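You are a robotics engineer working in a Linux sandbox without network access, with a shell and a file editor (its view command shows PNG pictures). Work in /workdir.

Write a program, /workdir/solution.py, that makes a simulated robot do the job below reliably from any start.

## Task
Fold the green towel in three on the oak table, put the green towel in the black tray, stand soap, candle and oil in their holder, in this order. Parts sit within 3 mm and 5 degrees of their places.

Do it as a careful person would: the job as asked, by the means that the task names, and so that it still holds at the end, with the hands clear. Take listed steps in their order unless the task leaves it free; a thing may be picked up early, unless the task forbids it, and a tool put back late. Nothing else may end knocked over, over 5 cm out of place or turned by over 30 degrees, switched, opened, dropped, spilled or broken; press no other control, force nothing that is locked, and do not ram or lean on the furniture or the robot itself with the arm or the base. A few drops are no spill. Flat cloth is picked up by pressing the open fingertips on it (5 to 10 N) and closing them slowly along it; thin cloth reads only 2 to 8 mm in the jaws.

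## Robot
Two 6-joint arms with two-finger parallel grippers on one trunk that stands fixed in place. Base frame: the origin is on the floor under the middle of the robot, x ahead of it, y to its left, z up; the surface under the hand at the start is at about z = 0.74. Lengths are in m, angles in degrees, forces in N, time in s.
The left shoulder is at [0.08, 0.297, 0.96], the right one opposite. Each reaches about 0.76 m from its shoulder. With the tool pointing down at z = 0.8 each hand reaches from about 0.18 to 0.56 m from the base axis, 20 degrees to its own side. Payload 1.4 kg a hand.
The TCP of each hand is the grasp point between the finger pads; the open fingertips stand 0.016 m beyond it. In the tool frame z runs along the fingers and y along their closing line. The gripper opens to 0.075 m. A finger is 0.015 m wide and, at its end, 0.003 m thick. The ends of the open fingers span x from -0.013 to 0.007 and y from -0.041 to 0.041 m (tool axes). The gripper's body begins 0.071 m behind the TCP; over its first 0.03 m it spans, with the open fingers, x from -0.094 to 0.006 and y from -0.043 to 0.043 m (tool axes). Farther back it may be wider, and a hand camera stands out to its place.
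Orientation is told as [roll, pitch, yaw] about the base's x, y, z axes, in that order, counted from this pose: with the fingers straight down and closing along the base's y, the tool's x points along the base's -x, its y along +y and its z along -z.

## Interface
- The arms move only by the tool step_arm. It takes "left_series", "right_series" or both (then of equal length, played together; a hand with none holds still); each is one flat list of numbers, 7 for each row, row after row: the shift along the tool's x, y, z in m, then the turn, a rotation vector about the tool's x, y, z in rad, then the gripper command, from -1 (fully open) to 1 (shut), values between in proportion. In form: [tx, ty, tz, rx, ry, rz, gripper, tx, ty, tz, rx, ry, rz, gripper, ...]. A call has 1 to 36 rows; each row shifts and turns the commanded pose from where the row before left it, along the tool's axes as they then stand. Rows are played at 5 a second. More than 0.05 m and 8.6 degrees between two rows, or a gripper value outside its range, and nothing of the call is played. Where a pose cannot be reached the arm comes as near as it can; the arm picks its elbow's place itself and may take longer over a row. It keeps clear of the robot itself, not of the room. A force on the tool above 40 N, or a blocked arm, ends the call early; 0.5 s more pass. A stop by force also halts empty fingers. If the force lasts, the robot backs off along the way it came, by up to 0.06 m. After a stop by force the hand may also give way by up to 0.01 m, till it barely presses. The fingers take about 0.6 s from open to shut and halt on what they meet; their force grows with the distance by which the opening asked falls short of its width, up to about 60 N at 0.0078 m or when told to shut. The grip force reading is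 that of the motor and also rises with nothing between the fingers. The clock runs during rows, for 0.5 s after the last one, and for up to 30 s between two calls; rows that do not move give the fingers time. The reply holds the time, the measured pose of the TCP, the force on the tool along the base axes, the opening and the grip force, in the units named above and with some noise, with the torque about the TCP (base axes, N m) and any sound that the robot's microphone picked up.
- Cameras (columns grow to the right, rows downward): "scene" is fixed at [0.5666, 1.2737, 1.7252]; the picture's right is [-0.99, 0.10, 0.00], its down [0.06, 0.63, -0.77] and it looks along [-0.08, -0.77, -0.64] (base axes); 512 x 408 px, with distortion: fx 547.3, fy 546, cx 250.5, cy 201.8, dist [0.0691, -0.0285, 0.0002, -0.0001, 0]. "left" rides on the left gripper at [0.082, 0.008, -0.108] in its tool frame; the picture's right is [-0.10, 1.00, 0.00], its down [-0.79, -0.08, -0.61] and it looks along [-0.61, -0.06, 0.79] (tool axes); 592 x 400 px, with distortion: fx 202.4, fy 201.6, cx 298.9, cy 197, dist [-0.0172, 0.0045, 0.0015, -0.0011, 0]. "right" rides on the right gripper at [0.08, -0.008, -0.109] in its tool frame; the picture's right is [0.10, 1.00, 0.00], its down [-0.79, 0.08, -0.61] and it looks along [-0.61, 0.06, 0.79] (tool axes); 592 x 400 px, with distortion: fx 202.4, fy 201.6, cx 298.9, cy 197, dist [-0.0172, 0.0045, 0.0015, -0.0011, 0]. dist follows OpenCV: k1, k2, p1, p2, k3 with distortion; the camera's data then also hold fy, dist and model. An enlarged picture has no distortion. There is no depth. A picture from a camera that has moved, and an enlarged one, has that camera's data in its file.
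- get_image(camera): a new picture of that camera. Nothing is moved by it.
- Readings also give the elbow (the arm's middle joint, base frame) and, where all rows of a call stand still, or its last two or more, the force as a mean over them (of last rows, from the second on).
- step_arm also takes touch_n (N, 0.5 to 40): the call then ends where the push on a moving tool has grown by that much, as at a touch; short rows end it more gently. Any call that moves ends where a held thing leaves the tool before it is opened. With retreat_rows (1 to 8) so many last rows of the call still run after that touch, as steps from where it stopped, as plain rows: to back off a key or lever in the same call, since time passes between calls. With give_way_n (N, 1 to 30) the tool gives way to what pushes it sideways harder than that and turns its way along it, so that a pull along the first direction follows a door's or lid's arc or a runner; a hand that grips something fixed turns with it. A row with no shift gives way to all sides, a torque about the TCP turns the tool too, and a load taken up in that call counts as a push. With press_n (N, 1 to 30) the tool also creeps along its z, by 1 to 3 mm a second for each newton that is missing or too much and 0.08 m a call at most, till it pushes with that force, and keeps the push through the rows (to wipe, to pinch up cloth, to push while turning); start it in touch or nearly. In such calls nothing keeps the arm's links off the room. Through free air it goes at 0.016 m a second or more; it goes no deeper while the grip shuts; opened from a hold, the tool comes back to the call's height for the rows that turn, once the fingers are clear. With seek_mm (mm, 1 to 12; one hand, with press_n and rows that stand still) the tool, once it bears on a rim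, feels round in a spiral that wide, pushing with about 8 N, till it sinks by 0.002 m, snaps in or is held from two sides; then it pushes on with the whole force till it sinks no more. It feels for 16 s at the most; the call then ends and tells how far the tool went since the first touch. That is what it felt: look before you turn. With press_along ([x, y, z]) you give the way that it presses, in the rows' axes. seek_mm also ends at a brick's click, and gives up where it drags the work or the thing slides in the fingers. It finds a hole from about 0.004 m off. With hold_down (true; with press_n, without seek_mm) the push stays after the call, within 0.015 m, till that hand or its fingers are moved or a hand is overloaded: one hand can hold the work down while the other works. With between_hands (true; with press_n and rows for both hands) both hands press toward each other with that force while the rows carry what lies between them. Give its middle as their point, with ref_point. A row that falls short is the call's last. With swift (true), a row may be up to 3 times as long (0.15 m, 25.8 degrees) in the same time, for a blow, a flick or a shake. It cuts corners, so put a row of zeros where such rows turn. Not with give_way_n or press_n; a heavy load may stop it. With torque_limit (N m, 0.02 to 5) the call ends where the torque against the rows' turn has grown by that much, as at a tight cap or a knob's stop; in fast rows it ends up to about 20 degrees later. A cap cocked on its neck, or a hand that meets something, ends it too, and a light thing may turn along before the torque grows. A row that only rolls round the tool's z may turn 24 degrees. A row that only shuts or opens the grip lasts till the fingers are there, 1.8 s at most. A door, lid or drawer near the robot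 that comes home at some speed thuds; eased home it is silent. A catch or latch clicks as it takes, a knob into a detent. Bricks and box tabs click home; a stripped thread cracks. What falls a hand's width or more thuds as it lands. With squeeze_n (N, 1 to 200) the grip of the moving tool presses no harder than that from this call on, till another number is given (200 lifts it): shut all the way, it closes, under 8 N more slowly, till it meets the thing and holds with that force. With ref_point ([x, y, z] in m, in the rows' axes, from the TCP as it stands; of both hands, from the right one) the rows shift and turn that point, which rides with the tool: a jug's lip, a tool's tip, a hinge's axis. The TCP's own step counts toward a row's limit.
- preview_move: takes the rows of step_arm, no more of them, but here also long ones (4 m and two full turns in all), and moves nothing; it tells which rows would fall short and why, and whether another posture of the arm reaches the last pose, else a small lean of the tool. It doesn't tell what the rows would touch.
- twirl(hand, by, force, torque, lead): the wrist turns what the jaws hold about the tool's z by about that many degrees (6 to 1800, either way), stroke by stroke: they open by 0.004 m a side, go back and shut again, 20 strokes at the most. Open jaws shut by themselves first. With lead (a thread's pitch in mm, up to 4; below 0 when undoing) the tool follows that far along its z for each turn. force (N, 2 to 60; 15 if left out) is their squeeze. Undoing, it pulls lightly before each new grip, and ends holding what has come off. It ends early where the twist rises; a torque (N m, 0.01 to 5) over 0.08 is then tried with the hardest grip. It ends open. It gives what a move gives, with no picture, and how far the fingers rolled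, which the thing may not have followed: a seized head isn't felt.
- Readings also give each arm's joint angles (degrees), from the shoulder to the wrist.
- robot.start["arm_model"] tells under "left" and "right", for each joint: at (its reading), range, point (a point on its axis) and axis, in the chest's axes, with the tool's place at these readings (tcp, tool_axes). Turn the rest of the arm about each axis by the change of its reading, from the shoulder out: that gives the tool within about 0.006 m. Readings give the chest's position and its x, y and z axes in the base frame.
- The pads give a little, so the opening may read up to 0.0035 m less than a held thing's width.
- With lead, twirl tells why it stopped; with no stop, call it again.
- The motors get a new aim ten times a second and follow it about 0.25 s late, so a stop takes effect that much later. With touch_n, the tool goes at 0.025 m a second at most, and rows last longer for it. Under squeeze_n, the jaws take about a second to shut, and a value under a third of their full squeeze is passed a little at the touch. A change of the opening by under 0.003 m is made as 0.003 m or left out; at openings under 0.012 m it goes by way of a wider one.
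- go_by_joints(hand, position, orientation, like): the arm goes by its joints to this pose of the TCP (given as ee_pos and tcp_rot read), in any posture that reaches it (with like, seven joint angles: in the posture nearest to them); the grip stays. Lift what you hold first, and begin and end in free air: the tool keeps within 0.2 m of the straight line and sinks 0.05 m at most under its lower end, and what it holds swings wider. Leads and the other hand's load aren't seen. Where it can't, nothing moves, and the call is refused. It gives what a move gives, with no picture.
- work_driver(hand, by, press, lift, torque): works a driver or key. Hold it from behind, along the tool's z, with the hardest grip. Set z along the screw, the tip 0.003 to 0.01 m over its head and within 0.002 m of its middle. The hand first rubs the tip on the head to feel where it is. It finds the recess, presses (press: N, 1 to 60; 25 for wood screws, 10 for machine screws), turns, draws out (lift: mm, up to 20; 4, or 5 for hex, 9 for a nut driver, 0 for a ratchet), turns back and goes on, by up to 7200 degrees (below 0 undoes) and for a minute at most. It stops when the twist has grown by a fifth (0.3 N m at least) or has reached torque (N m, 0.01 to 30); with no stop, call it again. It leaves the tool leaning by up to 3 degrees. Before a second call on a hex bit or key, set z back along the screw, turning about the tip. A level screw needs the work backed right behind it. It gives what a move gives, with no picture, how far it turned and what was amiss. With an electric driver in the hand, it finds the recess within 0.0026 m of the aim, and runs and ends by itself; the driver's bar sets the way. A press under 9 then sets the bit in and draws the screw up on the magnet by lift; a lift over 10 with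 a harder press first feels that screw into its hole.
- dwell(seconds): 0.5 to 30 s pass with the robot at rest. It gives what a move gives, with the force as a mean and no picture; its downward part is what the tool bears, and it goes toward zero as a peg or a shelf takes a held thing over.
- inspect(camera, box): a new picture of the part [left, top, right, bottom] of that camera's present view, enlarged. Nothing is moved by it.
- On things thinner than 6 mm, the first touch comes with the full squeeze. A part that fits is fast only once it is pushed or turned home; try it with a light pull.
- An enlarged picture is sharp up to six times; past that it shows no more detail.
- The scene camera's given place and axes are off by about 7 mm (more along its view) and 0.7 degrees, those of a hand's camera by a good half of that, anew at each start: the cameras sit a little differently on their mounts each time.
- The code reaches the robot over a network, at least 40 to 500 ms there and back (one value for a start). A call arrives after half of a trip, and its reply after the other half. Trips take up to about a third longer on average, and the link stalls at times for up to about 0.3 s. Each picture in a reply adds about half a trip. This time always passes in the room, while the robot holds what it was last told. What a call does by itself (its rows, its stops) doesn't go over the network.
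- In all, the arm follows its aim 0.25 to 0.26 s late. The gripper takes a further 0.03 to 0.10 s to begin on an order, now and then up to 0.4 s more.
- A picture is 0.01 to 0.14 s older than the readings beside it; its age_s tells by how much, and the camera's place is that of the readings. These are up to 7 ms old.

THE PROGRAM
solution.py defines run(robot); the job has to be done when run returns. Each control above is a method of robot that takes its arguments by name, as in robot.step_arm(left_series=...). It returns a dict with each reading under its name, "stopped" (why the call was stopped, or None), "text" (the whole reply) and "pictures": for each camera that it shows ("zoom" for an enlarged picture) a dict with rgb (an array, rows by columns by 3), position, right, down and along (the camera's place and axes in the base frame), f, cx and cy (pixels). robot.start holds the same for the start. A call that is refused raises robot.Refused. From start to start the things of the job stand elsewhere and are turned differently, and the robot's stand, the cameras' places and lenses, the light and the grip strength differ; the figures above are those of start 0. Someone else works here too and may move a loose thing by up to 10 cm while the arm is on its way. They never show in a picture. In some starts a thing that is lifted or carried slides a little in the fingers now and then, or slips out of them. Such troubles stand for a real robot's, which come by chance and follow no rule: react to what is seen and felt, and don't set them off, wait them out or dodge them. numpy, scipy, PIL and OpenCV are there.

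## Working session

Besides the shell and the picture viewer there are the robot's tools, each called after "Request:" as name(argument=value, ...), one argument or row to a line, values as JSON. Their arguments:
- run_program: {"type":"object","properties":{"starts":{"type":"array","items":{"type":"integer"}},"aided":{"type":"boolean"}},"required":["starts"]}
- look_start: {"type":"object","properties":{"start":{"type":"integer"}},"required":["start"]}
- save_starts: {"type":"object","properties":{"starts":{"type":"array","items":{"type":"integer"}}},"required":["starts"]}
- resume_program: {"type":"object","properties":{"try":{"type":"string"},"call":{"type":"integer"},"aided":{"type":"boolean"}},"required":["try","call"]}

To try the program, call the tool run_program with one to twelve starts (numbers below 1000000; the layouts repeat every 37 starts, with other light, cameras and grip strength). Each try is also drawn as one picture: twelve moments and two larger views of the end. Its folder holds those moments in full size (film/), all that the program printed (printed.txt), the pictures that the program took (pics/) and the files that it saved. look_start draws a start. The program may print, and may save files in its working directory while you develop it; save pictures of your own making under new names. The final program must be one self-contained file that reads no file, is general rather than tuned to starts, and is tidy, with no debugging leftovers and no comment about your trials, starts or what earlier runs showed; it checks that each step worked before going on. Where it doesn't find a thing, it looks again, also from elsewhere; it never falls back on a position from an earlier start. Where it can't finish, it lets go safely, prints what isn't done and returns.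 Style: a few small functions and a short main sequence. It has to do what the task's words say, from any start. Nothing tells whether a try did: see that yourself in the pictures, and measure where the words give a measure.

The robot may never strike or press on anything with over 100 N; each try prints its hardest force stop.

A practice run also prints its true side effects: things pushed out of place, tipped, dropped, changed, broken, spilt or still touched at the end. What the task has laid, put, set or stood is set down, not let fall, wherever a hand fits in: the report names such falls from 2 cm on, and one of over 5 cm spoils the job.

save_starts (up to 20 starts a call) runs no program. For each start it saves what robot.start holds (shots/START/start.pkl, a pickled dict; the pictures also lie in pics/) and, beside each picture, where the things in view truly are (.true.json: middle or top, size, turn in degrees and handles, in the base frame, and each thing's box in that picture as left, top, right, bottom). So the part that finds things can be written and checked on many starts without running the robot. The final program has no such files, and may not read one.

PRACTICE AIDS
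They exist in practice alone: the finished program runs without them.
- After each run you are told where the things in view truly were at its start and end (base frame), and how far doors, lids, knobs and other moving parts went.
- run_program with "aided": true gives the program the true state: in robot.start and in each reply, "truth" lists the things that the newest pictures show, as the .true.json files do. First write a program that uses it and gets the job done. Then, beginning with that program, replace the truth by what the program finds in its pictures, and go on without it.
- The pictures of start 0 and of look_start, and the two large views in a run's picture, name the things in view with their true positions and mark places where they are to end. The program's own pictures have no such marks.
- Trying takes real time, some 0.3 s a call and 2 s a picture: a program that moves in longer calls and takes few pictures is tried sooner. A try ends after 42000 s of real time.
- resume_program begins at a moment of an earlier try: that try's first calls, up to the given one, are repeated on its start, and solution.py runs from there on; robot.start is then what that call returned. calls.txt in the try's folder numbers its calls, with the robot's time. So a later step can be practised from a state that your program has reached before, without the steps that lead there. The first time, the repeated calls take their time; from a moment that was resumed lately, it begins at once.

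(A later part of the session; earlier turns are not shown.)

View /workdir/tmp/a.png

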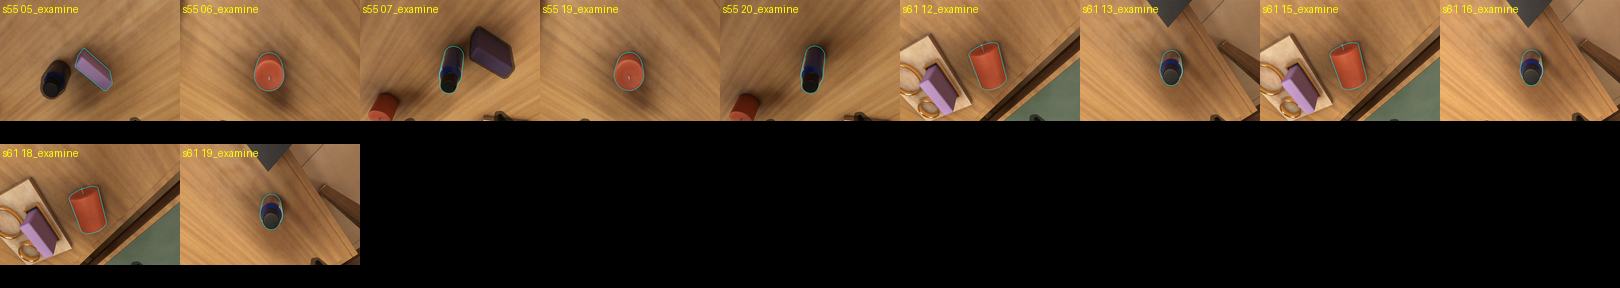

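```bash
cd /workdir; wc -l dev/p*.py dev/dbg.py; cat dev/build.sh; cat dev/p9_main.py; cat dev/p8_items.py
```

```text
   274 dev/p0_core.py
   281 dev/p1_arm.py
   218 dev/p2_things.py
   131 dev/p3_calib.py
   145 dev/p4_cell.py
   390 dev/p5_towel.py
    37 dev/p6_lane.py
   236 dev/p7_fold.py
   323 dev/p8_items.py
    67 dev/p9_main.py
   174 dev/dbg.py
  2276 total
#!/bin/bash
cd /workdir; cat dev/p[0-9]_*.py dev/dbg.py dev/$1.py > solution.py; python -m py_compile solution.py
python /workdir/dev/undef.py


# ---------------------------------------------------------------- the job

def clear_lane(cell, again):
    """Choose where to fold, and set the items that stand there aside."""
    if again:
        find_items(cell, True)
    plan = find_towel(cell)
    cell.lane, cell.heap = choose_lane(cell), plan.grid[::6, ::6][plan.mask[::6, ::6]] + 0.04 * UP
    log('LANE', cell.lane[:2, 3], round(np.degrees(azimuth(cell.lane[:3, 0])))) #D
    for item in sorted(cell.items, key=lambda item: -item.middle[1]):
        if in_the_way(cell, cell.lane, item.middle):
            set_aside(cell, item, True)
    cell.heap = cell.heap[:0]
    save_state(cell, 'clear') #D


def do_towel(cell, again):
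    """Fold the towel, unless it still lies folded from the last try, and put it in the tray."""
    try:
        plan = find_towel(cell) if cell.folded else None
        cell.folded = cell.folded and is_folded(plan) and outside(cell.tray.T, TRAY_SIZE, plan.outline).min() > 0
        T = plan.box[0] if cell.folded else fold_towel(cell)
        cell.folded = True
        cell.extra['pack'] = T; save_state(cell, 'pack') #D
        lay_in_tray(cell, lift_folded(cell, T))
        if not lies_in_tray(cell):
            raise Failed("the towel does not lie folded in the tray")
    except Failed:
        log('TROUBLE', sys.exc_info()[1]); corners(cell, 'fail', [0.45, 0, 0.8], 0.5) #D
        put_down(cell)
        raise


def do_item(cell, again):
    """Stand the next of the items in the holder."""
    find_items(cell, again)
    if not cell.seated:
        draw_holder_near(cell)
    stand_in_holder(cell, cell.items[len(cell.seated)])


def persist(cell, step, tries):
    """Try a step till it works, opening the hands after each failure; returns whether it has worked."""
    for attempt in range(tries):
        try:
            step(cell, attempt > 0)
            return True
        except Failed as trouble:
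            print("Trouble:", trouble)
            log('FAILED', trouble, [x.name for x in traceback.extract_tb(trouble.__traceback__)][1:]) #D
            set_jaws(cell.arms, WIDEST, squeeze_n=200)
            save_state(cell, 'fail') #D
    return False


def run(robot):
    cell = Cell(robot)
    jobs = ["fold the towel in three and put it in the tray"] + [f"stand the {name} in the holder" for name in ITEMS]
    if persist(cell, get_bearings, 3) and persist(cell, clear_lane, 5) and persist(cell, do_towel, 6):
        jobs.pop(0)
        while jobs and persist(cell, do_item, 6):
            jobs.pop(0)
    persist(cell, lambda cell, again: park(*cell.arms), 2)
    for job in jobs:
        print("Not done:", job)


# ---------------------------------------------------------------- handling the items

GRIP_HEIGHT = {"soap": 0.042, "candle": 0.04, "oil": 0.044}
RING_WIDTH = {"candle": 0.053, "oil": 0.04}
LIFT, SQUEEZE = 0.07, 30
Hold = namedtuple("Hold", "cost T width")
Transfer = namedtuple("Transfer", "cost arm pick place")


def strain(arm, T, opening, obstacles):
    """How awkward a pose is for picking or placing; infinite if it is out of reach or too near to something."""
    if abs(T[2, 1]) > 0.1 or T[2, 2] > -0.4 or not (arm.reaches(T, 7) and arm.reaches(shifted(T, LIFT * UP), 5)):
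        return np.inf
    gap = min(clearance(T, opening, obstacles), lowest_point(T) - TABLE + 0.003)
    if gap < 0.004:
        return np.inf
    q, slack = joints_for(arm.shoulder, T)
    return 3 * (1 + T[2, 2]) + max(0, 1 - gap / 0.015) + max(0, 1 - slack / 25) + 0.05 * abs(q[5])


def blocks_view(T, point, obstacles):
    """Whether something stands between a hand's camera and a point."""
    sight = np.linspace(point, apply(T, CAMERA_PLACE), 12)[3:]
    return distance.cdist(sight, obstacles).min() < 0.012


def best_holds(cell, arm, item, T, spare):
    """For each kind of grip, the least awkward hold on an item in some pose, with the jaws so much wider than it."""
    holds, obstacles = {}, cell.obstacles(item)
    obstacles = obstacles[np.argsort(np.linalg.norm(obstacles - T[:3, 3], axis=1))[:700]]
    for yaw, tilt in product(range(0, 360, 90 if item.name == "soap" else 15), range(-60, 66, 5)):
        grip = pose(GRIP_HEIGHT[item.name] * UP, tool(rad(yaw), rad(tilt))) @ pose(-0.008 * UP * (abs(tilt) > 40))
        width = item.size[1 if yaw % 180 == 0 else 0]
        cost = strain(arm, T @ grip, min(width + spare, WIDEST), obstacles) + 0.7 * (width > 0.05) - min(tilt, 0) / 30
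        if cost < holds.get((tilt, width), [np.inf])[0]:
            cost += 0.4 * blocks_view(T @ grip, T[:3, 3], obstacles)
            holds[tilt, width] = min(holds.get((tilt, width), (np.inf,)), Hold(cost, T @ grip, width), key=lambda hold: hold[0])
    return holds


def best_transfer(cell, item, start, goal):
    """The best way to take an item from one pose to another with one grip; None if there is none."""
    choices = []
    for arm in cell.arms:
        if max(norm(T[:3, 3] - arm.shoulder) for T in (start, goal)) < 0.8:
            picks, places = best_holds(cell, arm, item, start, 0.025), best_holds(cell, arm, item, goal, 0.012)
            choices += [Transfer(picks[kind].cost + 1.5 * places[kind].cost, arm, picks[kind], places[kind])
                        for kind in picks if kind in places]
    return min(choices, key=lambda transfer: transfer.cost, default=None)


def seat_of(cell, item):
    return cell.holder.T @ pose([*SEATS[item.name], PLATE])


def free_places(cell, item, keep_lane_free):
    """Places on the table with room for an item, the handiest first."""
    places = plan_grid(pose([0.4, 0.2, TABLE]), 0.6, 0.04).reshape(-1, 3)
    room = np.minimum(distance.cdist(places[:, :2], np.vstack([cell.obstacles(item), cell.heap])[:, :2]).min(1),
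                      -outside(cell.table.T, TABLE_SIZE, places))
    good = (room > 0.05) & (outside(cell.tray.T, TRAY_SIZE, places) > 0) & ~(keep_lane_free & in_the_way(cell, cell.lane, places))
    reach = np.min([np.linalg.norm((places - arm.shoulder)[:, :2], axis=1) for arm in cell.arms], axis=0)
    cost = np.linalg.norm(places - item.middle, axis=1) + 2 * np.abs(reach - 0.4) - 5 * np.minimum(room, 0.085)
    return [places[i] for i in np.argsort(cost) if good[i] and 0.2 < reach[i] < 0.6][:25]


def way_aside(cell, item, keep_lane_free):
    """A transfer to a free place on the table, if possible one from which the item can go on to its seat."""
    transfers = []
    for place, yaw in product(free_places(cell, item, keep_lane_free), rad(range(0, 180 if item.name == "soap" else 1, 45))):
        T = upright(place, cell.left.bearing(place) + yaw)
        transfer = best_transfer(cell, item, item.T, T)
        if transfer and best_transfer(cell, item, T, seat_of(cell, item)):
            return transfer
        transfers += [transfer] if transfer else []
        if keep_lane_free and len(transfers) > 11:
            break
    if not transfers or not keep_lane_free:
        raise Failed(f"the {item.name} is out of reach")
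    return transfers[0]


def grasp(arm, T, width):
    """Go down to a hold and close the jaws on something of a known width."""
    move({arm: [shifted(T, rise * UP) for rise in (0.035, 0.005)]}, step=0.02)
    settle(arm, T, 0.0015)
    if norm((arm.T - T)[:3, 3]) > 0.007:
        raise Failed("the hand does not get down to its hold")
    play({arm: [(arm.read, 0)] * 3}, squeeze_n=SQUEEZE)
    if abs(arm.width - width) > 0.006:
        raise Failed("the fingers close on something else or on nothing")


def pick(cell, item, transfer):
    """Look at an item from just above its hold, and take it; returns its pose in the hand."""
    arm, hold, before = transfer.arm, transfer.pick, item.T
    grip, arm.opening = inverse(before) @ hold.T, WIDEST
    park(arm.other)
    travel({arm: shifted(hold.T, LIFT * UP)}, rest=2)
    view = close_view(cell, arm, item)
    share = sharpen(item, view)
    show_fit(view, [item], 'pick'); log('pick', round(share, 2), (1000 * (item.T - before)[:2, 3]).round(1)); dump(cell, 'pick', view, item) #D
    if share < 0.45 or norm((item.T - before)[:3, 3]) > 0.015:
        raise Failed(f"the {item.name} is not where it was")
    if item.name != "soap" and item.T[2, 2] > 0.5:
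        item.T = pose(item.T[:3, 3], before[:3, :3])
    arm.opening = min(hold.width + 0.025, WIDEST)
    grasp(arm, item.T @ grip, hold.width)
    held = inverse(arm.T) @ item.T
    return shifted(held, [0, -apply(held, GRIP_HEIGHT[item.name] * UP)[1], 0])


def bring(cell, arm, item, held, T):
    """Carry a held item to a pose, low over the table and rising over what is in the way."""
    obstacles = np.vstack([cell.obstacles(item), cell.heap])

    def lifted(U):
        for rise in np.arange(0, 0.2, 0.01):
            V = shifted(U, rise * UP)
            load = apply(V @ held, item.own_skin)
            if (min(load[:, 2].min(), lowest_point(V)) > TABLE + 0.018 and clearance(V, arm.width, obstacles) > 0.012
                    and distance.cdist(load * [1, 1, 0.6], obstacles * [1, 1, 0.6]).min() > 0.018):
                break
        return V

    goal = T @ inverse(held)
    ends = lifted(shifted(arm.T, 0.02 * UP)), lifted(goal)
    stations = [lifted(arm.eased(U)) for U in arm.arc(ends[1], ends[0], 24)]
    heights = ndimage.maximum_filter1d([U[2, 3] for U in [ends[0]] + stations], 3)
    stations = [arm.raised(shifted(U, (z - U[2, 3]) * UP), TABLE) for U, z in zip([ends[0]] + stations, heights)]
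    move({arm: stations + [goal]}, step=0.025, rest=2)
    item.T = arm.T @ held


def has_slid(item, held, before, after):
    """Whether the edges of a held item have shifted between two views from the hand that holds it."""
    where = before.cover(apply(before.hand @ held, item.shape), 2) & ~before.hidden
    old, new = (np.minimum(np.linalg.norm(np.gradient(np.log(cv2.merge(view.smooth) + 0.05), axis=(0, 1)), axis=(0, 3)), 0.12)
                for view in (before, after))
    likeness, shift = max((np.corrcoef(old[where], np.roll(new, rows, 0)[where])[0, 1], rows) for rows in range(-12, 13))
    log('load', round(likeness, 2), shift); shot(np.hstack([img8(v)[100:320, 220:380] for v in (before, after)]), 'held') #D
    return likeness < 0.3 or abs(shift) > 2


def holder_in_place(cell, cameras):
    """Whether one of some cameras sees the holder about where it was; if so, its pose is made more exact."""
    before = cell.holder.T
    for camera in cameras:
        view = close_view(cell, camera, cell.holder, 0.02)
        likeness = fit_holder(cell.holder, view, (0.003, 0.003, 0.003 * (camera is not cell.scene), 0.02))
        show_fit(view, [cell.holder], 'seat'); log('holder', round(likeness, 2), (1000 * (cell.holder.T - before)[:3, 3]).round(1), camera.name, 'true', true_error(cell, cell.holder)); dump(cell, 'seat', view, cell.holder) #D
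        if likeness > 0.5:
            cell.holder.T = blend(before, cell.holder.T, 1 if camera is cell.scene else 0.7)
            return True
        cell.holder.T = before
    return False


def look_at_holder(cell, arm):
    if not holder_in_place(cell, (arm, cell.scene)):
        raise Failed("the holder is not where it was")


def likeliest_offset(misses):
    """Where the seat most likely is, given the offsets at which an item has landed on its rim."""
    spots = plan_grid(pose(0), 0.008, 0.0005).reshape(-1, 3)
    chance = np.exp(-(spots ** 2).sum(1) / 0.004 ** 2)
    for miss in misses:
        chance *= 1 - 0.9 * np.exp(-((spots - at(miss, 0)) ** 2).sum(1) / 0.0016 ** 2)
    return spots[np.argmax(chance)]


def tap(arm, T):
    """Press a held item down toward a pose, with a wiggle if it catches halfway; returns where it ends, from that pose."""
    press([arm], 4, [0] * 15)
    if 0.003 < (arm.T - T)[2, 3] < 0.007:
        press([arm], 6, [0] * 12, wiggle=0.002)
        log('wiggled') #D
    return (arm.T - T)[:3, 3]


def feel_in(cell, arm, item, T):
    """Lower a held item into a pose; where it lands on the rim, lift it and try a little to the side."""
    aim, drift, ends = np.zeros(3), np.zeros(3), []
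    for _ in range(20):
        settle(arm, shifted(T, at(aim - drift, 0.019)), 0.0007)
        above = (arm.T - T)[:3, 3]
        ends.append(tap(arm, T))
        if len(ends) > 2: arm.look() #D
        log('tap', (1000 * above).round(1), (1000 * ends[-1]).round(1), true_in_holder(cell, item)[1:] if len(ends) > 2 else '') #D
        floor = max(0.0035, max(end[2] for end in ends) - 0.0085)
        if ends[-1][2] < floor:
            return
        aim = next((end for end in ends[-3:] if end[2] < floor), likeliest_offset(ends))
        drift += (ends[-1] - above - drift) / min(len(ends) + 0.3, 3)
        move({arm: [shifted(arm.T, 0.016 * UP)]}, step=0.01)
    raise Failed("the item does not go into its seat")


def release(arm):
    set_jaws([arm], min(arm.width + 0.012, WIDEST), 3, squeeze_n=200)
    move({arm: [shifted(arm.T, 0.02 * UP), arm.raised(shifted(arm.T, LIFT * UP), TABLE)]}, step=0.02)


def set_on_table(cell, arm, item, held, T):
    bring(cell, arm, item, held, shifted(T, 0.02 * UP))
    press([arm], 3, [0] * 22)
    item.T = pose(at(apply(arm.T, held[:3, 3]), T[2, 3]), T[:3, :3])
    release(arm)


def set_aside(cell, item, keep_lane_free):
    transfer = way_aside(cell, item, keep_lane_free)
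    goal = transfer.place.T @ inverse(transfer.pick.T) @ item.T
    log('ASIDE', item.name, transfer.arm.name, item.T[:2, 3], goal[:2, 3], 'tilt', round(np.degrees(np.arccos(-transfer.place.T[2, 2])))) #D
    set_on_table(cell, transfer.arm, item, pick(cell, item, transfer), goal)


def is_seated(cell, camera, item):
    """Whether a camera sees the part of an item that stands out of its seat."""
    item.T = seat = cell.holder.T @ cell.seated[item]
    view = close_view(cell, camera, item)
    view.hidden |= view.cover(apply(seat, np.minimum(item.shape, [1, 1, 0.014])), 0.005 * view.scale(item.middle))
    share = refine(item, view, (0.012, 0.006, 0.003), (0.004, 0.004, 0, 0, 0, 0.05))
    show_fit(view, [item], 'placed') #D
    off, item.T = norm((item.T - seat)[:3, 3]), seat
    log('SEATED', camera.name, round(share, 2), round(1000 * off, 1), true_in_holder(cell, item)); dump(cell, 'placed', view, item) #D
    return share > (0.35 if item.name == "oil" else 0.55) and off < 0.009


def stand_in_holder(cell, item):
    """Take an item to its seat, by way of a new grip where one alone does not do."""
    transfer = best_transfer(cell, item, item.T, seat_of(cell, item))
    if transfer is None:
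        set_aside(cell, item, False)
        transfer = best_transfer(cell, item, item.T, seat_of(cell, item))
    if transfer is None:
        raise Failed(f"the {item.name} cannot be brought to its seat")
    arm, origin = transfer.arm, item.T
    log('PLAN', item.name, arm.name, 'tilt', round(np.degrees(np.arccos(-transfer.place.T[2, 2]))), transfer.place.width, round(transfer.cost, 2)) #D
    place = inverse(cell.holder.T) @ transfer.place.T @ inverse(transfer.pick.T) @ item.T
    held, first_view = pick(cell, item, transfer), arm.look()
    try:
        bring(cell, arm, item, held, shifted(cell.holder.T @ place, 0.04 * UP))
        if has_slid(item, held, first_view, arm.look()):
            held = held @ pose(-0.012 * UP)
            raise Failed(f"the {item.name} has slid in the fingers")
        look_at_holder(cell, arm)
        feel_in(cell, arm, item, cell.holder.T @ place @ inverse(held))
    except Failed:
        if abs(arm.width - transfer.pick.width) < 0.006:
            set_on_table(cell, arm, item, held, origin)
        raise
    release(arm)
    cell.seated[item] = place
    seen = is_seated(cell, arm, item)
    park(arm)
    holder_in_place(cell, [cell.scene]); [is_seated(cell, cell.scene, i) for i in cell.seated] #D
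    if not seen:
        del cell.seated[item]
        raise Failed(f"the {item.name} does not stand in its seat")


def seating_strain(cell, T):
    """How awkward the worst seat is to fill, with the holder in some pose."""
    poses, costs = {thing: thing.T for thing in cell.things.values()}, []
    cell.holder.T = T
    for item in cell.items:
        item.T = seat_of(cell, item)
        costs.append(min([hold.cost for arm in cell.arms for hold in best_holds(cell, arm, item, item.T, 0.012).values()] + [9]))
    for thing in poses:
        thing.T = poses[thing]
    return norm(np.square(costs)) ** 0.5


def draw_holder_near(cell):
    """Where its seats are at the very end of the reach, take the holder by a ring and slide it a little nearer."""
    holder = cell.holder
    arm = min(cell.arms, key=lambda arm: norm(holder.middle - arm.shoulder))
    log('STRAIN', round(seating_strain(cell, holder.T), 2)) #D
    if seating_strain(cell, holder.T) < 2.8 or norm((holder.T - cell.holder_home)[:3, 3]) > 0.02:
        return
    nearer = shifted(cell.holder_home, -0.041 * heading(arm.bearing(holder.middle)))
    goal = min((nearer @ upright(0, yaw) for yaw in rad((0, 20, -20))), key=lambda T: seating_strain(cell, T))
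    name = min(RING_WIDTH, key=lambda name: norm(apply(holder.T, [*SEATS[name], 0]) - arm.shoulder))
    T = arm.leaning(apply(holder.T, [*SEATS[name], PLATE + 0.008]), slack=10)
    if T is None or any(outside(goal, HOLDER_SIZE, item.middle) < 0.035 for item in cell.items):
        return
    grip, arm.opening = inverse(holder.T) @ T, RING_WIDTH[name] + 0.012
    travel({arm: shifted(T, 0.05 * UP)}, rest=2)
    look_at_holder(cell, arm)
    grasp(arm, holder.T @ grip, RING_WIDTH[name])
    handshot(arm, 'ring') #D
    move({arm: [pose(at(goal[:3, 3], holder.T[2, 3]), goal[:3, :3]) @ grip]}, step=0.008, rest=2)
    release(arm)
    survey(cell, ["holder"])
    log('DRAWN', (holder.T - goal)[:2, 3], np.degrees(turn_between(goal, holder.T))[2], round(seating_strain(cell, holder.T), 2)) #D


def examine(cell, item):
    """See from close by whether an item stands or has fallen over, and how."""
    arm = min(cell.arms, key=lambda arm: norm(item.middle - arm.shoulder))
    look_down(arm, item.middle, 0.2)
    view, fits = close_view(cell, arm, item, 0.06), []
    for item.T in resting_poses(item):
        fits.append((sharpen(item, view) + 0.1 * item.T[2, 2], item.T))
    item.T = max(fits, key=lambda entry: entry[0])[1]
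    show_fit(view, [item], 'examine'); dump(cell, 'examine', view, item); log('examine', item.name, sorted(round(f[0], 2) for f in fits)[-4:], item.T[2, 2].round(1), true_error(cell, item)) #D


def find_items(cell, closely):
    """Find the holder and the items that are not in it yet; after trouble, look at those from close by."""
    loose = [item for item in cell.items if item not in cell.seated]
    survey(cell, [item.name for item in loose])
    if not holder_in_place(cell, [cell.scene]):
        survey(cell, ["holder"])
    log('SURVEY', true_error(cell, cell.holder)) #D
    for item, place in cell.seated.items():
        item.T = cell.holder.T @ place
    for item in loose if closely else ():
        examine(cell, item)
```

```bash
cd /workdir; grep -H "SEATED" runs/043*/log.txt | sed 's#runs/043_##; s#/log.txt##' | cut -c1-120
```

```text
start39:SEATED left 1.0 1.5 ('soap', ([0.7, 0.3]), (0.016), (0.0))
start39:SEATED scene 1.0 1.6 ('soap', ([0.7, 0.3]), (0.016), (0.0))
start39:SEATED left 1.0 2.4 ('candle', ([1.1, 0.5]), (0.0155), (-35.0))
start39:SEATED scene 1.0 1.7 ('soap', ([0.7, 0.3]), (0.016), (0.0))
start39:SEATED scene 1.0 5.3 ('candle', ([1.1, 0.5]), (0.0155), (-35.0))
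start39:SEATED left 0.9 1.1 ('oil', ([0.3, 0.7]), (0.016), (32.0))
start39:SEATED scene 1.0 1.4 ('soap', ([0.7, 0.3]), (0.016), (0.0))
start39:SEATED scene 0.98 4.9 ('candle', ([1.1, 0.5]), (0.0155), (-35.0))
start39:SEATED scene 0.41 19.2 ('oil', ([0.3, 0.7]), (0.016), (32.0))
start46:SEATED left 1.0 7.3 ('soap', ([-0. ,  0.6]), (0.016), (0.0))
start46:SEATED scene 1.0 0.3 ('soap', ([-0. ,  0.6]), (0.016), (0.0))
start46:SEATED left 1.0 4.4 ('candle', ([ 0.2, -0.2]), (0.0155), (-30.0))
start46:SEATED scene 1.0 1.0 ('soap', ([0. , 0.6]), (0.016), (0.0))
start46:SEATED scene 1.0 5.0 ('candle', ([ 0.2, -0.2]), (0.0155), (-30.0))
start46:SEATED left 0.44 14.1 ('oil', ([ 1. , -0.4]), (0.016), (22.0))
start46:SEATED scene 1.0 1.6 ('soap', ([0. , 0.6]), (0.016), (0.0))
start46:SEATED scene 1.0 5.4 ('candle', ([ 1.2, -0.2]), (0.0155), (-30.0))
start46:SEATED scene 0.48 0.6 ('oil', ([ 1. , -0.4]), (0.016), (22.0))
start54:SEATED left 1.0 0.6 ('soap', ([-0.6,  0.8]), (0.016), (0.0))
start54:SEATED scene 1.0 2.4 ('soap', ([-0.6,  0.8]), (0.016), (0.0))
start54:SEATED left 0.94 3.0 ('candle', ([0.4, 0.8]), (0.0155), (-33.0))
start54:SEATED scene 1.0 2.5 ('soap', ([-0.6,  0.8]), (0.016), (0.0))
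start54:SEATED scene 0.84 5.2 ('candle', ([0.4, 0.8]), (0.0155), (-33.0))
start54:SEATED left 0.81 0.2 ('oil', ([0.1, 0.1]), (0.016), (-86.0))
start54:SEATED scene 1.0 2.5 ('soap', ([-0.6,  0.8]), (0.016), (0.0))
start54:SEATED scene 0.89 5.1 ('candle', ([0.4, 0.8]), (0.0155), (-33.0))
start54:SEATED scene 0.46 19.5 ('oil', ([0.1, 0.1]), (0.016), (-86.0))
start55:SEATED left 1.0 3.0 ('soap', ([-0.7, -0.6]), (0.016), (0.0))
start55:SEATED scene 1.0 1.5 ('soap', ([-0.7, -0.6]), (0.016), (0.0))
start55:SEATED right 1.0 4.0 ('candle', ([-0.6,  0.2]), (0.0155), (37.0))
start55:SEATED scene 1.0 1.4 ('soap', ([-0.7, -0.6]), (0.016), (0.0))
start55:SEATED scene 1.0 2.4 ('candle', ([-0.6,  0.2]), (0.0155), (37.0))
start55:SEATED left 0.73 1.1 ('oil', ([-1.2, -0.4]), (0.016), (58.0))
start55:SEATED scene 0.97 2.0 ('soap', ([-0.7, -0.6]), (0.016), (0.0))
start55:SEATED scene 1.0 2.6 ('candle', ([-0.6,  0.2]), (0.0155), (37.0))
start55:SEATED scene 0.72 3.0 ('oil', ([-1.2, -0.4]), (0.016), (58.0))
start61:SEATED left 1.0 1.4 ('soap', ([1.6, 0.3]), (0.016), (0.0))
start61:SEATED scene 1.0 0.6 ('soap', ([1.6, 0.3]), (0.016), (0.0))
start62:SEATED right 1.0 8.6 ('soap', ([-0.6,  0.7]), (0.016), (-1.0))
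start62:SEATED scene 1.0 0.5 ('soap', ([-0.6,  0.7]), (0.016), (-1.0))
start62:SEATED left 1.0 1.8 ('candle', ([-0.1,  0.7]), (0.0155), (-37.0))
start62:SEATED scene 1.0 0.8 ('soap', ([ 0.2, -0. ]), (0.016), (-1.0))
start62:SEATED scene 1.0 3.2 ('candle', ([-0.1,  0.7]), (0.0155), (-37.0))
start62:SEATED left 0.54 12.5 ('oil', ([-0.4, -0.2]), (0.016), (18.0))
start62:SEATED scene 1.0 1.0 ('soap', ([ 0.2, -0. ]), (0.016), (-1.0))
start62:SEATED scene 1.0 3.4 ('candle', ([-0.1,  0.7]), (0.0155), (-37.0))
start62:SEATED scene 0.59 0.4 ('oil', ([-0.4, -0.2]), (0.016), (18.0))
start62:SEATED left 0.45 7.7 ('oil', ([-23.1,  19.5]), (0.002), (69.0))
start62:SEATED scene 1.0 2.0 ('soap', ([-0.6,  0.7]), (0.016), (-1.0))
start62:SEATED scene 0.99 1.9 ('candle', ([-0.8, -0. ]), (0.0155), (-39.0))
start62:SEATED scene 0.26 16.0 ('oil', ([-23.1,  19.5]), (0.002), (69.0))
start63:SEATED left 1.0 1.4 ('soap', ([-0.3,  0.1]), (0.016), (0.0))
start63:SEATED scene 1.0 1.1 ('soap', ([-0.3,  0.1]), (0.016), (0.0))
start63:SEATED left 0.9 2.4 ('candle', ([0.9, 0.7]), (0.0155), (56.0))
start63:SEATED scene 1.0 1.4 ('soap', ([-0.3,  0.1]), (0.016), (0.0))
start63:SEATED scene 1.0 4.7 ('candle', ([0.9, 0.7]), (0.0155), (56.0))
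start63:SEATED left 0.93 0.6 ('oil', ([0.7, 0.1]), (0.016), (-48.0))
start63:SEATED scene 1.0 0.4 ('soap', ([-0.3,  0.1]), (0.016), (0.0))
start63:SEATED scene 0.98 3.7 ('candle', ([0.9, 0.7]), (0.0155), (56.0))
start63:SEATED scene 0.35 20.0 ('oil', ([0.7, 0.1]), (0.016), (-48.0))
start69:SEATED left 1.0 3.9 ('soap', ([0.7, 1.3]), (0.016), (0.0))
start69:SEATED scene 1.0 0.8 ('soap', ([0.7, 1.3]), (0.016), (0.0))
start69:SEATED left 0.99 3.5 ('candle', ([1.2, 0.9]), (0.0155), (-51.0))
start69:SEATED scene 1.0 1.1 ('soap', ([0.7, 1.3]), (0.016), (0.0))
start69:SEATED scene 1.0 2.6 ('candle', ([1.2, 0.9]), (0.0155), (-51.0))
start69:SEATED left 0.64 3.3 ('oil', ([0.8, 1.1]), (0.016), (66.0))
start69:SEATED scene 1.0 1.0 ('soap', ([0.7, 1.3]), (0.016), (0.0))
start69:SEATED scene 1.0 2.1 ('candle', ([1.2, 0.9]), (0.0155), (-51.0))
start69:SEATED scene 0.74 3.2 ('oil', ([0.8, 1.1]), (0.016), (66.0))
```

```bash
cd /workdir; cat dev/p2_things.py; cat dev/p4_cell.py
```

```text
# ---------------------------------------------------------------- rigid things

HOLDER_SIZE, PLATE = (0.128, 0.109), 0.015
ITEMS = ("soap", "candle", "oil")
SEATS = {"soap": (0.0, 0.0354), "candle": (-0.0282, -0.0208), "oil": (0.033, -0.0206)}
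RIMS = {"soap": ((0.0655, 0.0235), 0.0, 0.011), "candle": ((0, 0), 0.0257, 0.011), "oil": ((0, 0), 0.019, 0.014)}


class Thing:
    """A rigid thing: the corners of its convex shape, and the pose of the middle of its foot."""

    def __init__(self, name, shape, size):
        self.name, self.shape, self.size = name, np.vstack(shape), size
        self.T = None

    @property
    def middle(self):
        return apply(self.T, self.size[2] / 2 * UP)

    @property
    def points(self):
        return apply(self.T, self.shape)

    @cached_property
    def own_skin(self):
        loop = self.shape[cv2.convexHull(self.shape[:, :2].astype(np.float32), returnPoints=False)[:, 0]] * [1, 1, 0]
        points = along_loop(loop, 0.008)[0]
        walls = [points + z * UP for z in np.arange(self.size[2], 0, -0.015)]
        return np.vstack(walls if self.name == "tray" else walls + [points / 2 + self.size[2] * UP])

    @property
    def skin(self):
        """Points all over its surface."""
        return apply(self.T, self.own_skin)

    def outline(self, view, T=None):
        """The corners of the shape that form its outline in a view."""
        pixels = view.pixels(apply(self.T if T is None else T, self.shape)).astype(np.float32)
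        return self.shape[cv2.convexHull(pixels, returnPoints=False)[:, 0]]

    def blot(self, view, T=None):
        """Centre and area of its outline in a view."""
        return hull_middle(view.pixels(apply(self.T if T is None else T, self.shape)))


def rounded(size, radius, z):
    corners = ring(radius, z, count=20) @ turn(np.pi / 20 * UP).T
    return corners + np.sign(corners) * [size[0] / 2 - radius, size[1] / 2 - radius, 0]


def box(size, edge):
    inner = np.array(size[:2]) - 2 * edge
    return [rectangle(inner, 0), rectangle(inner, size[2])] + [
        rectangle(inner + grown, z) for z in (edge, size[2] - edge) for grown in ((2 * edge, 0), (0, 2 * edge))]


def new_things():
    return {thing.name: thing for thing in (
        Thing("table", [rectangle(TABLE_SIZE)], TABLE_SIZE + (0.0,)),
        Thing("tray", [rounded(TRAY_SIZE, 0.012, z) for z in (0.002, 0.018)], TRAY_SIZE + (0.022,)),
        Thing("holder", [rectangle(HOLDER_SIZE, PLATE)], HOLDER_SIZE + (0.03,)),
        Thing("soap", box((0.0595, 0.0178, 0.06), 0.002), (0.06, 0.018, 0.06)),
        Thing("candle", [ring(0.0227, 0.001), ring(0.0227, 0.053), ring(0.021, 0.055)], (0.046, 0.046, 0.055)),
        Thing("oil", [ring(0.0165, 0), ring(0.0165, 0.058), ring(0.011, 0.084)], (0.033, 0.033, 0.084)))}


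def edge_matches(thing, view, reach):
    """Points on the part of a thing's outline that shows, and the picture's edge near each: pixel, normal, strength."""
    points, ways = along_loop(thing.outline(view), max(thing.size) / 25)
    pixels = view.pixels(apply(thing.T, points))
    ahead = view.pixels(apply(thing.T, points + 1e-3 * ways)) - pixels
    normals = np.column_stack([ahead[:, 1], -ahead[:, 0]]) / (np.linalg.norm(ahead, axis=1, keepdims=True) + 1e-9)
    span = np.clip(reach * view.scale(thing.middle), 2, 60)
    offsets = np.arange(-span - 1, span + 1.01, 0.5)
    lines = pixels[:, None] + offsets[:, None] * normals[:, None]
    values = np.where(view.shows(lines, 1), sample(view.contrast(thing.name), lines), np.nan)
    drop = np.nan_to_num(values[:, :-4] - values[:, 4:])
    best = np.argmax(drop * (1 - 0.5 * (offsets[2:-2] / span) ** 2), axis=1)
    peak = np.maximum(drop, 0) ** 2 * (np.abs(np.arange(drop.shape[1]) - best[:, None]) <= 3)
    found = pixels + normals * ((peak @ offsets[2:-2]) / (peak.sum(1) + 1e-12))[:, None]
    strength, shown = np.clip(drop[np.arange(len(best)), best] / 0.06, 0, 1), np.isfinite(values).all(1)
    return points[shown], found[shown], normals[shown], strength[shown]


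def refine(thing, view, reaches, leeway=(0.05, 0.05, 0, 0, 0, 0.5), frame=None):
    """Fit a thing's pose to a view's edges, within a leeway in some frame; returns how much of its outline matches."""
    frame = pose(thing.middle) if frame is None else frame
    scale, start, x = view.scale(thing.middle), inverse(frame) @ thing.T, np.zeros(6)
    for reach in reaches:
        points, found, normals, strength = edge_matches(thing, view, reach)

        def gaps(x):
            pixels = view.pixels(apply(frame @ motion(x * leeway) @ start, points))
            return ((pixels - found) * normals).sum(1) / max(reach * scale / 4, 0.5)

        x = optimize.least_squares(lambda x: np.r_[gaps(x) * strength, x], x, loss="cauchy", max_nfev=12).x
        thing.T = frame @ motion(x * leeway) @ start
    return float(((np.abs(gaps(x)) < 2) * strength).sum() / max(len(points), 15))


def best_rectangle(view, thing, filling, yaws, step, allowed=None):
    """Score and pose of the rectangle with the clearest edges, among those that a mask fills well."""
    image, best = view.contrast(thing.name), (-np.inf, None)
    a, b = (round(side / 2 / step) for side in thing.size[:2])
    for yaw in yaws:
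        grid = plan_grid(upright([0.5, -0.1, TABLE + thing.shape[:, 2].max()], yaw), 0.8 + a * step, step)
        pixels = view.pixels(grid)
        values = np.where(view.shows(pixels), sample(image, pixels), np.nan)
        score = cv2.blur(sample(filling, pixels), (2 * a + 1, 2 * b + 1))
        for axis, half, length in ((1, a, (1, 2 * b + 1)), (0, b, (2 * a + 1, 1))):
            rise = np.nan_to_num(np.roll(values, -1, axis) - np.roll(values, 1, axis))
            rise = cv2.blur(np.clip(rise / 0.12, -1, 1), length)
            score += (np.roll(rise, half, axis) - np.roll(rise, -half, axis)) / 4
        if allowed is not None:
            score[~allowed(grid)] = -np.inf
        cell = np.unravel_index(np.argmax(score), score.shape)
        best = max(best, (score[cell], upright(at(grid[cell], TABLE), yaw)), key=lambda entry: entry[0])
    return best


def holder_patterns(T, view, points):
    """How pale points level with the holder's top look in a view, with dull and with glinting rims; NaN: not known."""
    def sight_at(z):
        return local + (eye - local) * (z - PLATE) / (eye[2] - PLATE)

    local, eye = apply(inverse(T), points), apply(inverse(T), view.T[:3, 3])
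    gaps = np.array([outside(pose(0), HOLDER_SIZE, sight_at(z)) for z in np.linspace(PLATE, 0, 5)])
    patterns = np.float32([np.where(gaps[0] < 0, 1, np.where(np.abs(gaps.min(0) - 0.007) < 0.007, 0.3, np.nan))] * 2)
    for name, (size, radius, height) in RIMS.items():
        gaps = np.array([outside(pose([*SEATS[name], 0]), size, sight_at(PLATE + z)) for z in np.linspace(0, height, 5)])
        patterns[:, (gaps.min(0) < radius + 0.001) & (gaps.max(0) > radius - 0.001)] = 0
        patterns[1, np.abs(gaps[-1] - radius) < 0.0015] = 1.7
    return patterns


def spot_holder(holder, view, table):
    """Set the holder's pose from the best match of its pattern on the table; returns whether there is one."""
    middle = np.clip(view.on_plane(view.size / 2, TABLE + PLATE), [0.3, -0.5, 0], [0.8, 0.5, 1])
    grid, tile = (plan_grid(pose(at(middle, TABLE + PLATE)), half, 0.004) for half in (0.9, 0.1))
    pixels, places = view.pixels(grid), plan_grid(pose(at(middle, TABLE)), 0.8, 0.004).reshape(-1, 3)
    image = np.where(view.shows(pixels), sample(view.contrast("stone"), pixels), np.nan)
    image = np.float32(np.nan_to_num(image, nan=0.5) + 0.04 * (np.indices(image.shape).sum(0) % 2))
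    on_table, best = outside(table.T, TABLE_SIZE, places) < -0.04, 0.35
    for yaw in rad(range(0, 360, 8)) if holder.T is None else azimuth(holder.T[:3, 0]) + rad(range(-48, 49, 8)):
        for pattern in holder_patterns(upright(at(middle, TABLE), yaw), view, tile):
            score = on_table * cv2.matchTemplate(image, np.nan_to_num(pattern), cv2.TM_CCOEFF_NORMED,
                                                 mask=np.uint8(np.isfinite(pattern))).ravel()
            if score.max() > best:
                best, holder.T = score.max(), upright(places[score.argmax()], yaw)
    holder.score = best #D
    return best > 0.35


def fit_holder(holder, view, leeway):
    """Fit the holder's pattern to a view, within a leeway for x, y, z and yaw; returns how alike they are."""
    def moved(x):
        return start @ upright((x * leeway)[:3], x[3] * leeway[3])

    def likeness(x):
        pixels = view.pixels(apply(moved(x), points))
        values = np.vstack([sample(image, pixels), patterns])
        known = view.shows(pixels) & np.isfinite(values).all(0)
        return np.nan_to_num(np.corrcoef(values[:, known])[0, 1:]).max() if known.sum() > 500 else 0

    def cost(x):
        return 0.002 * x @ x - likeness(x)

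    random, image, start, x = np.random.default_rng(0), view.contrast("stone"), holder.T, np.zeros(4)
    points = random.uniform([-0.08, -0.07, PLATE], [0.08, 0.07, PLATE], (5000, 3))
    for spread in (1, 0.3):
        patterns = holder_patterns(holder.T, view, apply(holder.T, points))
        guesses = sorted([x, *(x + spread * random.normal(size=(150, 4)))], key=cost)[:5]
        x = optimize.minimize(cost, x, method="Nelder-Mead", options={"initial_simplex": guesses, "maxfev": 150}).x
        holder.T = moved(x)
    return likeness(x)


def overlap(a, b):
    return (a & b).sum() / max((a | b).sum(), 1)


def spot_item(item, view, table):
    """Set an item's pose from the best patch of its colour on the table; returns whether there is one."""
    mask = view.mask(item.name) & ~view.hidden
    for pixels in blobs(mask, 4):
        middle = view.on_plane(pixels.mean(0), TABLE + item.size[2] / 2)
        area = len(pixels) / view.scale(middle) ** 2
        if outside(table.T, TABLE_SIZE, middle) < 0 and (0.00003 if item.name == "oil" else 0.0005) < area < 0.008:
            item.T = max((upright(at(middle, TABLE), yaw) for yaw in rad(range(0, 180 if item.name == "soap" else 1, 10))),
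                         key=lambda T: overlap(view.cover(apply(T, item.shape)), mask))
            return True
    return False


def resting_poses(item):
    """The poses in which an item may stand or lie about where it is."""
    middle, (_, thickness, height) = item.middle, item.size
    standing = [upright(at(middle, TABLE), yaw) for yaw in rad(range(0, 180 if item.name == "soap" else 1, 30))]
    on_side = pose([0, height / 2, thickness / 2], turn([np.pi / 2, 0, 0]))
    return standing + [upright(at(middle, TABLE), yaw) @ on_side for yaw in rad(range(0, 360, 30))]


def spot_tray(tray, view, table):
    """Set the tray's pose from its dark rectangle on the table; returns whether it shows."""
    score, T = best_rectangle(view, tray, view.mask("black") * 0.6, rad(np.arange(-90, 90, 6)), 0.01,
                              lambda grid: outside(table.T, TABLE_SIZE, grid) < -0.04)
    if score > 0.55:
        tray.T = T
    return score > 0.55


def sharpen(thing, view):
    """Fit a thing that is roughly known to a close view; returns how well it matches, at best one."""
    if thing.name == "holder":
        return fit_holder(thing, view, (0.006, 0.006, 0, 0.08))
    return refine(thing, view, (0.04, 0.02, 0.012) if thing.name == "tray" else (0.03, 0.015, 0.007, 0.003))


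# ---------------------------------------------------------------- the work place

CLEAR = TABLE + 0.13


class Cell:
    """The robot and what it knows of the things on the table."""

    def __init__(self, robot):
        self.robot = robot
        self.left, self.right = self.arms = Arm(robot, "left"), Arm(robot, "right")
        self.left.other, self.right.other = self.right, self.left
        self.scene = SceneCamera(robot)
        self.things, self.lane, self.heap, self.seated = new_things(), None, np.zeros((0, 3)), {}
        self.folded, self.holder_home = False, None
        self.items = [self.things[name] for name in ITEMS]
        self.table, self.tray, self.holder = (self.things[name] for name in ("table", "tray", "holder"))

    def obstacles(self, *left_out):
        return np.vstack([thing.skin for thing in self.things.values() if thing not in left_out + (self.table,)])


def way_to(arm, T):
    """Poses that lead up from the table, across above all things, and down to a pose."""
    start = arm.raised(arm.T, CLEAR)
    return [start] + [arm.eased(arm.raised(station, CLEAR)) for station in arm.arc(arm.raised(T, CLEAR), start)] + [T]


def travel(goals, rest=0):
    move({arm: way_to(arm, T) for arm, T in goals.items()}, step=0.045, rest=rest)


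def park(*arms):
    """Take arms out of the way, first apart if they stand close together."""
    if len(arms) == 2 and gap_between({arm: arm.T for arm in arms}) < 0.03:
        move({arm: [shifted(arm.T, [0, 0.035 * arm.side, 0.005])] for arm in arms})
    goals = {arm: arm.parked() for arm in arms if norm(arm.T[:3, 3] - arm.parked()[:3, 3]) > 0.03}
    if goals:
        travel(goals)


def look_down(arm, point, height=0.32):
    """Take a hand over a point of the table, or as near to that as it can, and look at the point."""
    toward = arm.bearing(point)
    for back, aside, lower in sorted(product(np.arange(-0.1, 0.4, 0.03), np.arange(0, 0.2, 0.03), (0, 0.04, 0.08, 0.12)), key=norm):
        place = at(point, TABLE + height - lower) - back * heading(toward) + [0, aside * arm.side, 0]
        T = looking_at(at(point, TABLE), place, toward)
        if arm.allows(T) and all(arm.allows(U, -20, 0.035) for U in arm.arc(T)[-5:]):
            travel({arm: T}, rest=1)
            return arm.look()
    raise Failed(f"the {arm.name} hand cannot look at the towel")


def surroundings(thing, border):
    return (thing.points[:, None] + ring(border, 0, count=8)).reshape(-1, 3)


def hidden_by_arms(cell, view):
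    image = view.hidden.astype(np.uint8)
    for arm in cell.arms:
        balls = arm.balls(arm.T)[:10 if arm is view.source else None]
        for ball in balls[apply(inverse(view.T), balls[:, :3])[:, 2] > 0.1]:
            middle = np.clip(view.pixels(ball[:3]), -1e4, 1e4).astype(int).tolist()
            cv2.circle(image, middle, int(ball[3] * view.scale(ball[:3])), 1, -1)
    return image


def close_view(cell, camera, thing, border=0.03, whole=None):
    """An enlarged view of a thing, without the parts that the arms or other items hide."""
    view = camera.zoom(whole or camera.look(), surroundings(thing, border))
    view.hidden, eye = hidden_by_arms(cell, view) > 0, view.T[:3, 3]
    for item in cell.items:
        if item is not thing and (thing is cell.holder or norm(item.middle - eye) < norm(thing.middle - eye)):
            view.hidden |= view.cover(item.points, 0.003 * view.scale(item.middle))
    return view


def spot(cell, thing, view):
    return {"tray": spot_tray, "holder": spot_holder}.get(thing.name, spot_item)(thing, view, cell.table)


def scene_views(cell, view):
    """The scene camera's view and enlarged parts of it that cover the table, each with the whole view."""
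    yield view, view
    for y, x in product((0.4, 0.05, -0.35), (-0.17, 0.17)):
        yield cell.scene.zoom(view, apply(cell.table.T, rectangle((0.42, 0.46), 0.03, (x, y)))), view


def hand_views(cell):
    """Views of the table from the hands' cameras, one arm at a time; the other has to be parked."""
    for arm in cell.arms:
        for y, x in product((0.3, 0.0, -0.3), (-0.15, 0.15)):
            target = apply(cell.table.T, [x, y * arm.side, 0])
            place = np.clip(at(target, 1.0) * [1, arm.side, 1], [0.3, -0.1, 0], [0.45, 0.5, 2]) * [1, arm.side, 1]
            T = looking_at(target, place, arm.bearing(place))
            if roomy(arm, T, cell.table):
                travel({arm: T}, rest=1)
                yield (arm.look(),) * 2
        park(arm)


def find(cell, thing, views):
    """Look for a thing in one view after another; returns a close view of it."""
    for part, whole in views:
        if spot(cell, thing, part):
            close = whole.source.zoom(whole, surroundings(thing, 0.04))
            share = sharpen(thing, close)
            log('find', thing.name, whole.source.name, round(share, 2)); dump(cell, 'find', close, thing) #D
            if share > 0.5:
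                return close
    raise Failed(f"the {thing.name} is not to be seen")


def survey(cell, names=("tray", "holder") + ITEMS):
    """Find the table and the named things, with the arms out of the way; returns the views that show them."""
    park(*cell.arms)
    views = [cell.scene.look()]
    cell.table.T = best_rectangle(views[0], cell.table, views[0].mask("wood") * 0.5, rad(np.arange(-60, 61, 2)), 0.012)[1]
    refine(cell.table, views[0], (0.03, 0.015, 0.008))
    for name in names:
        views.append(find(cell, cell.things[name], chain(scene_views(cell, views[0]), hand_views(cell))))
        if views[-1].source is not cell.scene:
            park(*cell.arms)
    return views


def get_bearings(cell, again):
    """Find all things, and calibrate the arms and cameras on them while none of them moves."""
    for camera in (*cell.arms, cell.scene) if again else ():
        camera.errors, cell.holder.T = 0 * camera.errors, None
    views = survey(cell)
    for arm in cell.arms:
        for T in tour_poses(arm, cell.things):
            travel({arm: T}, rest=1)
            views.append(arm.look())
        park(arm)
    misfit = calibrate(views, cell.things)
    places = {thing: thing.middle for thing in [cell.tray, cell.holder] + cell.items[:2]}
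    survey(cell)
    log("misfit", misfit, [round(1000 * norm(thing.middle - place)) for thing, place in places.items()]) #D
    if misfit > 1 or any(norm(thing.middle - place) > 0.012 for thing, place in places.items()):
        raise Failed("the cameras' views do not agree")
    cell.holder_home = cell.holder.T
```

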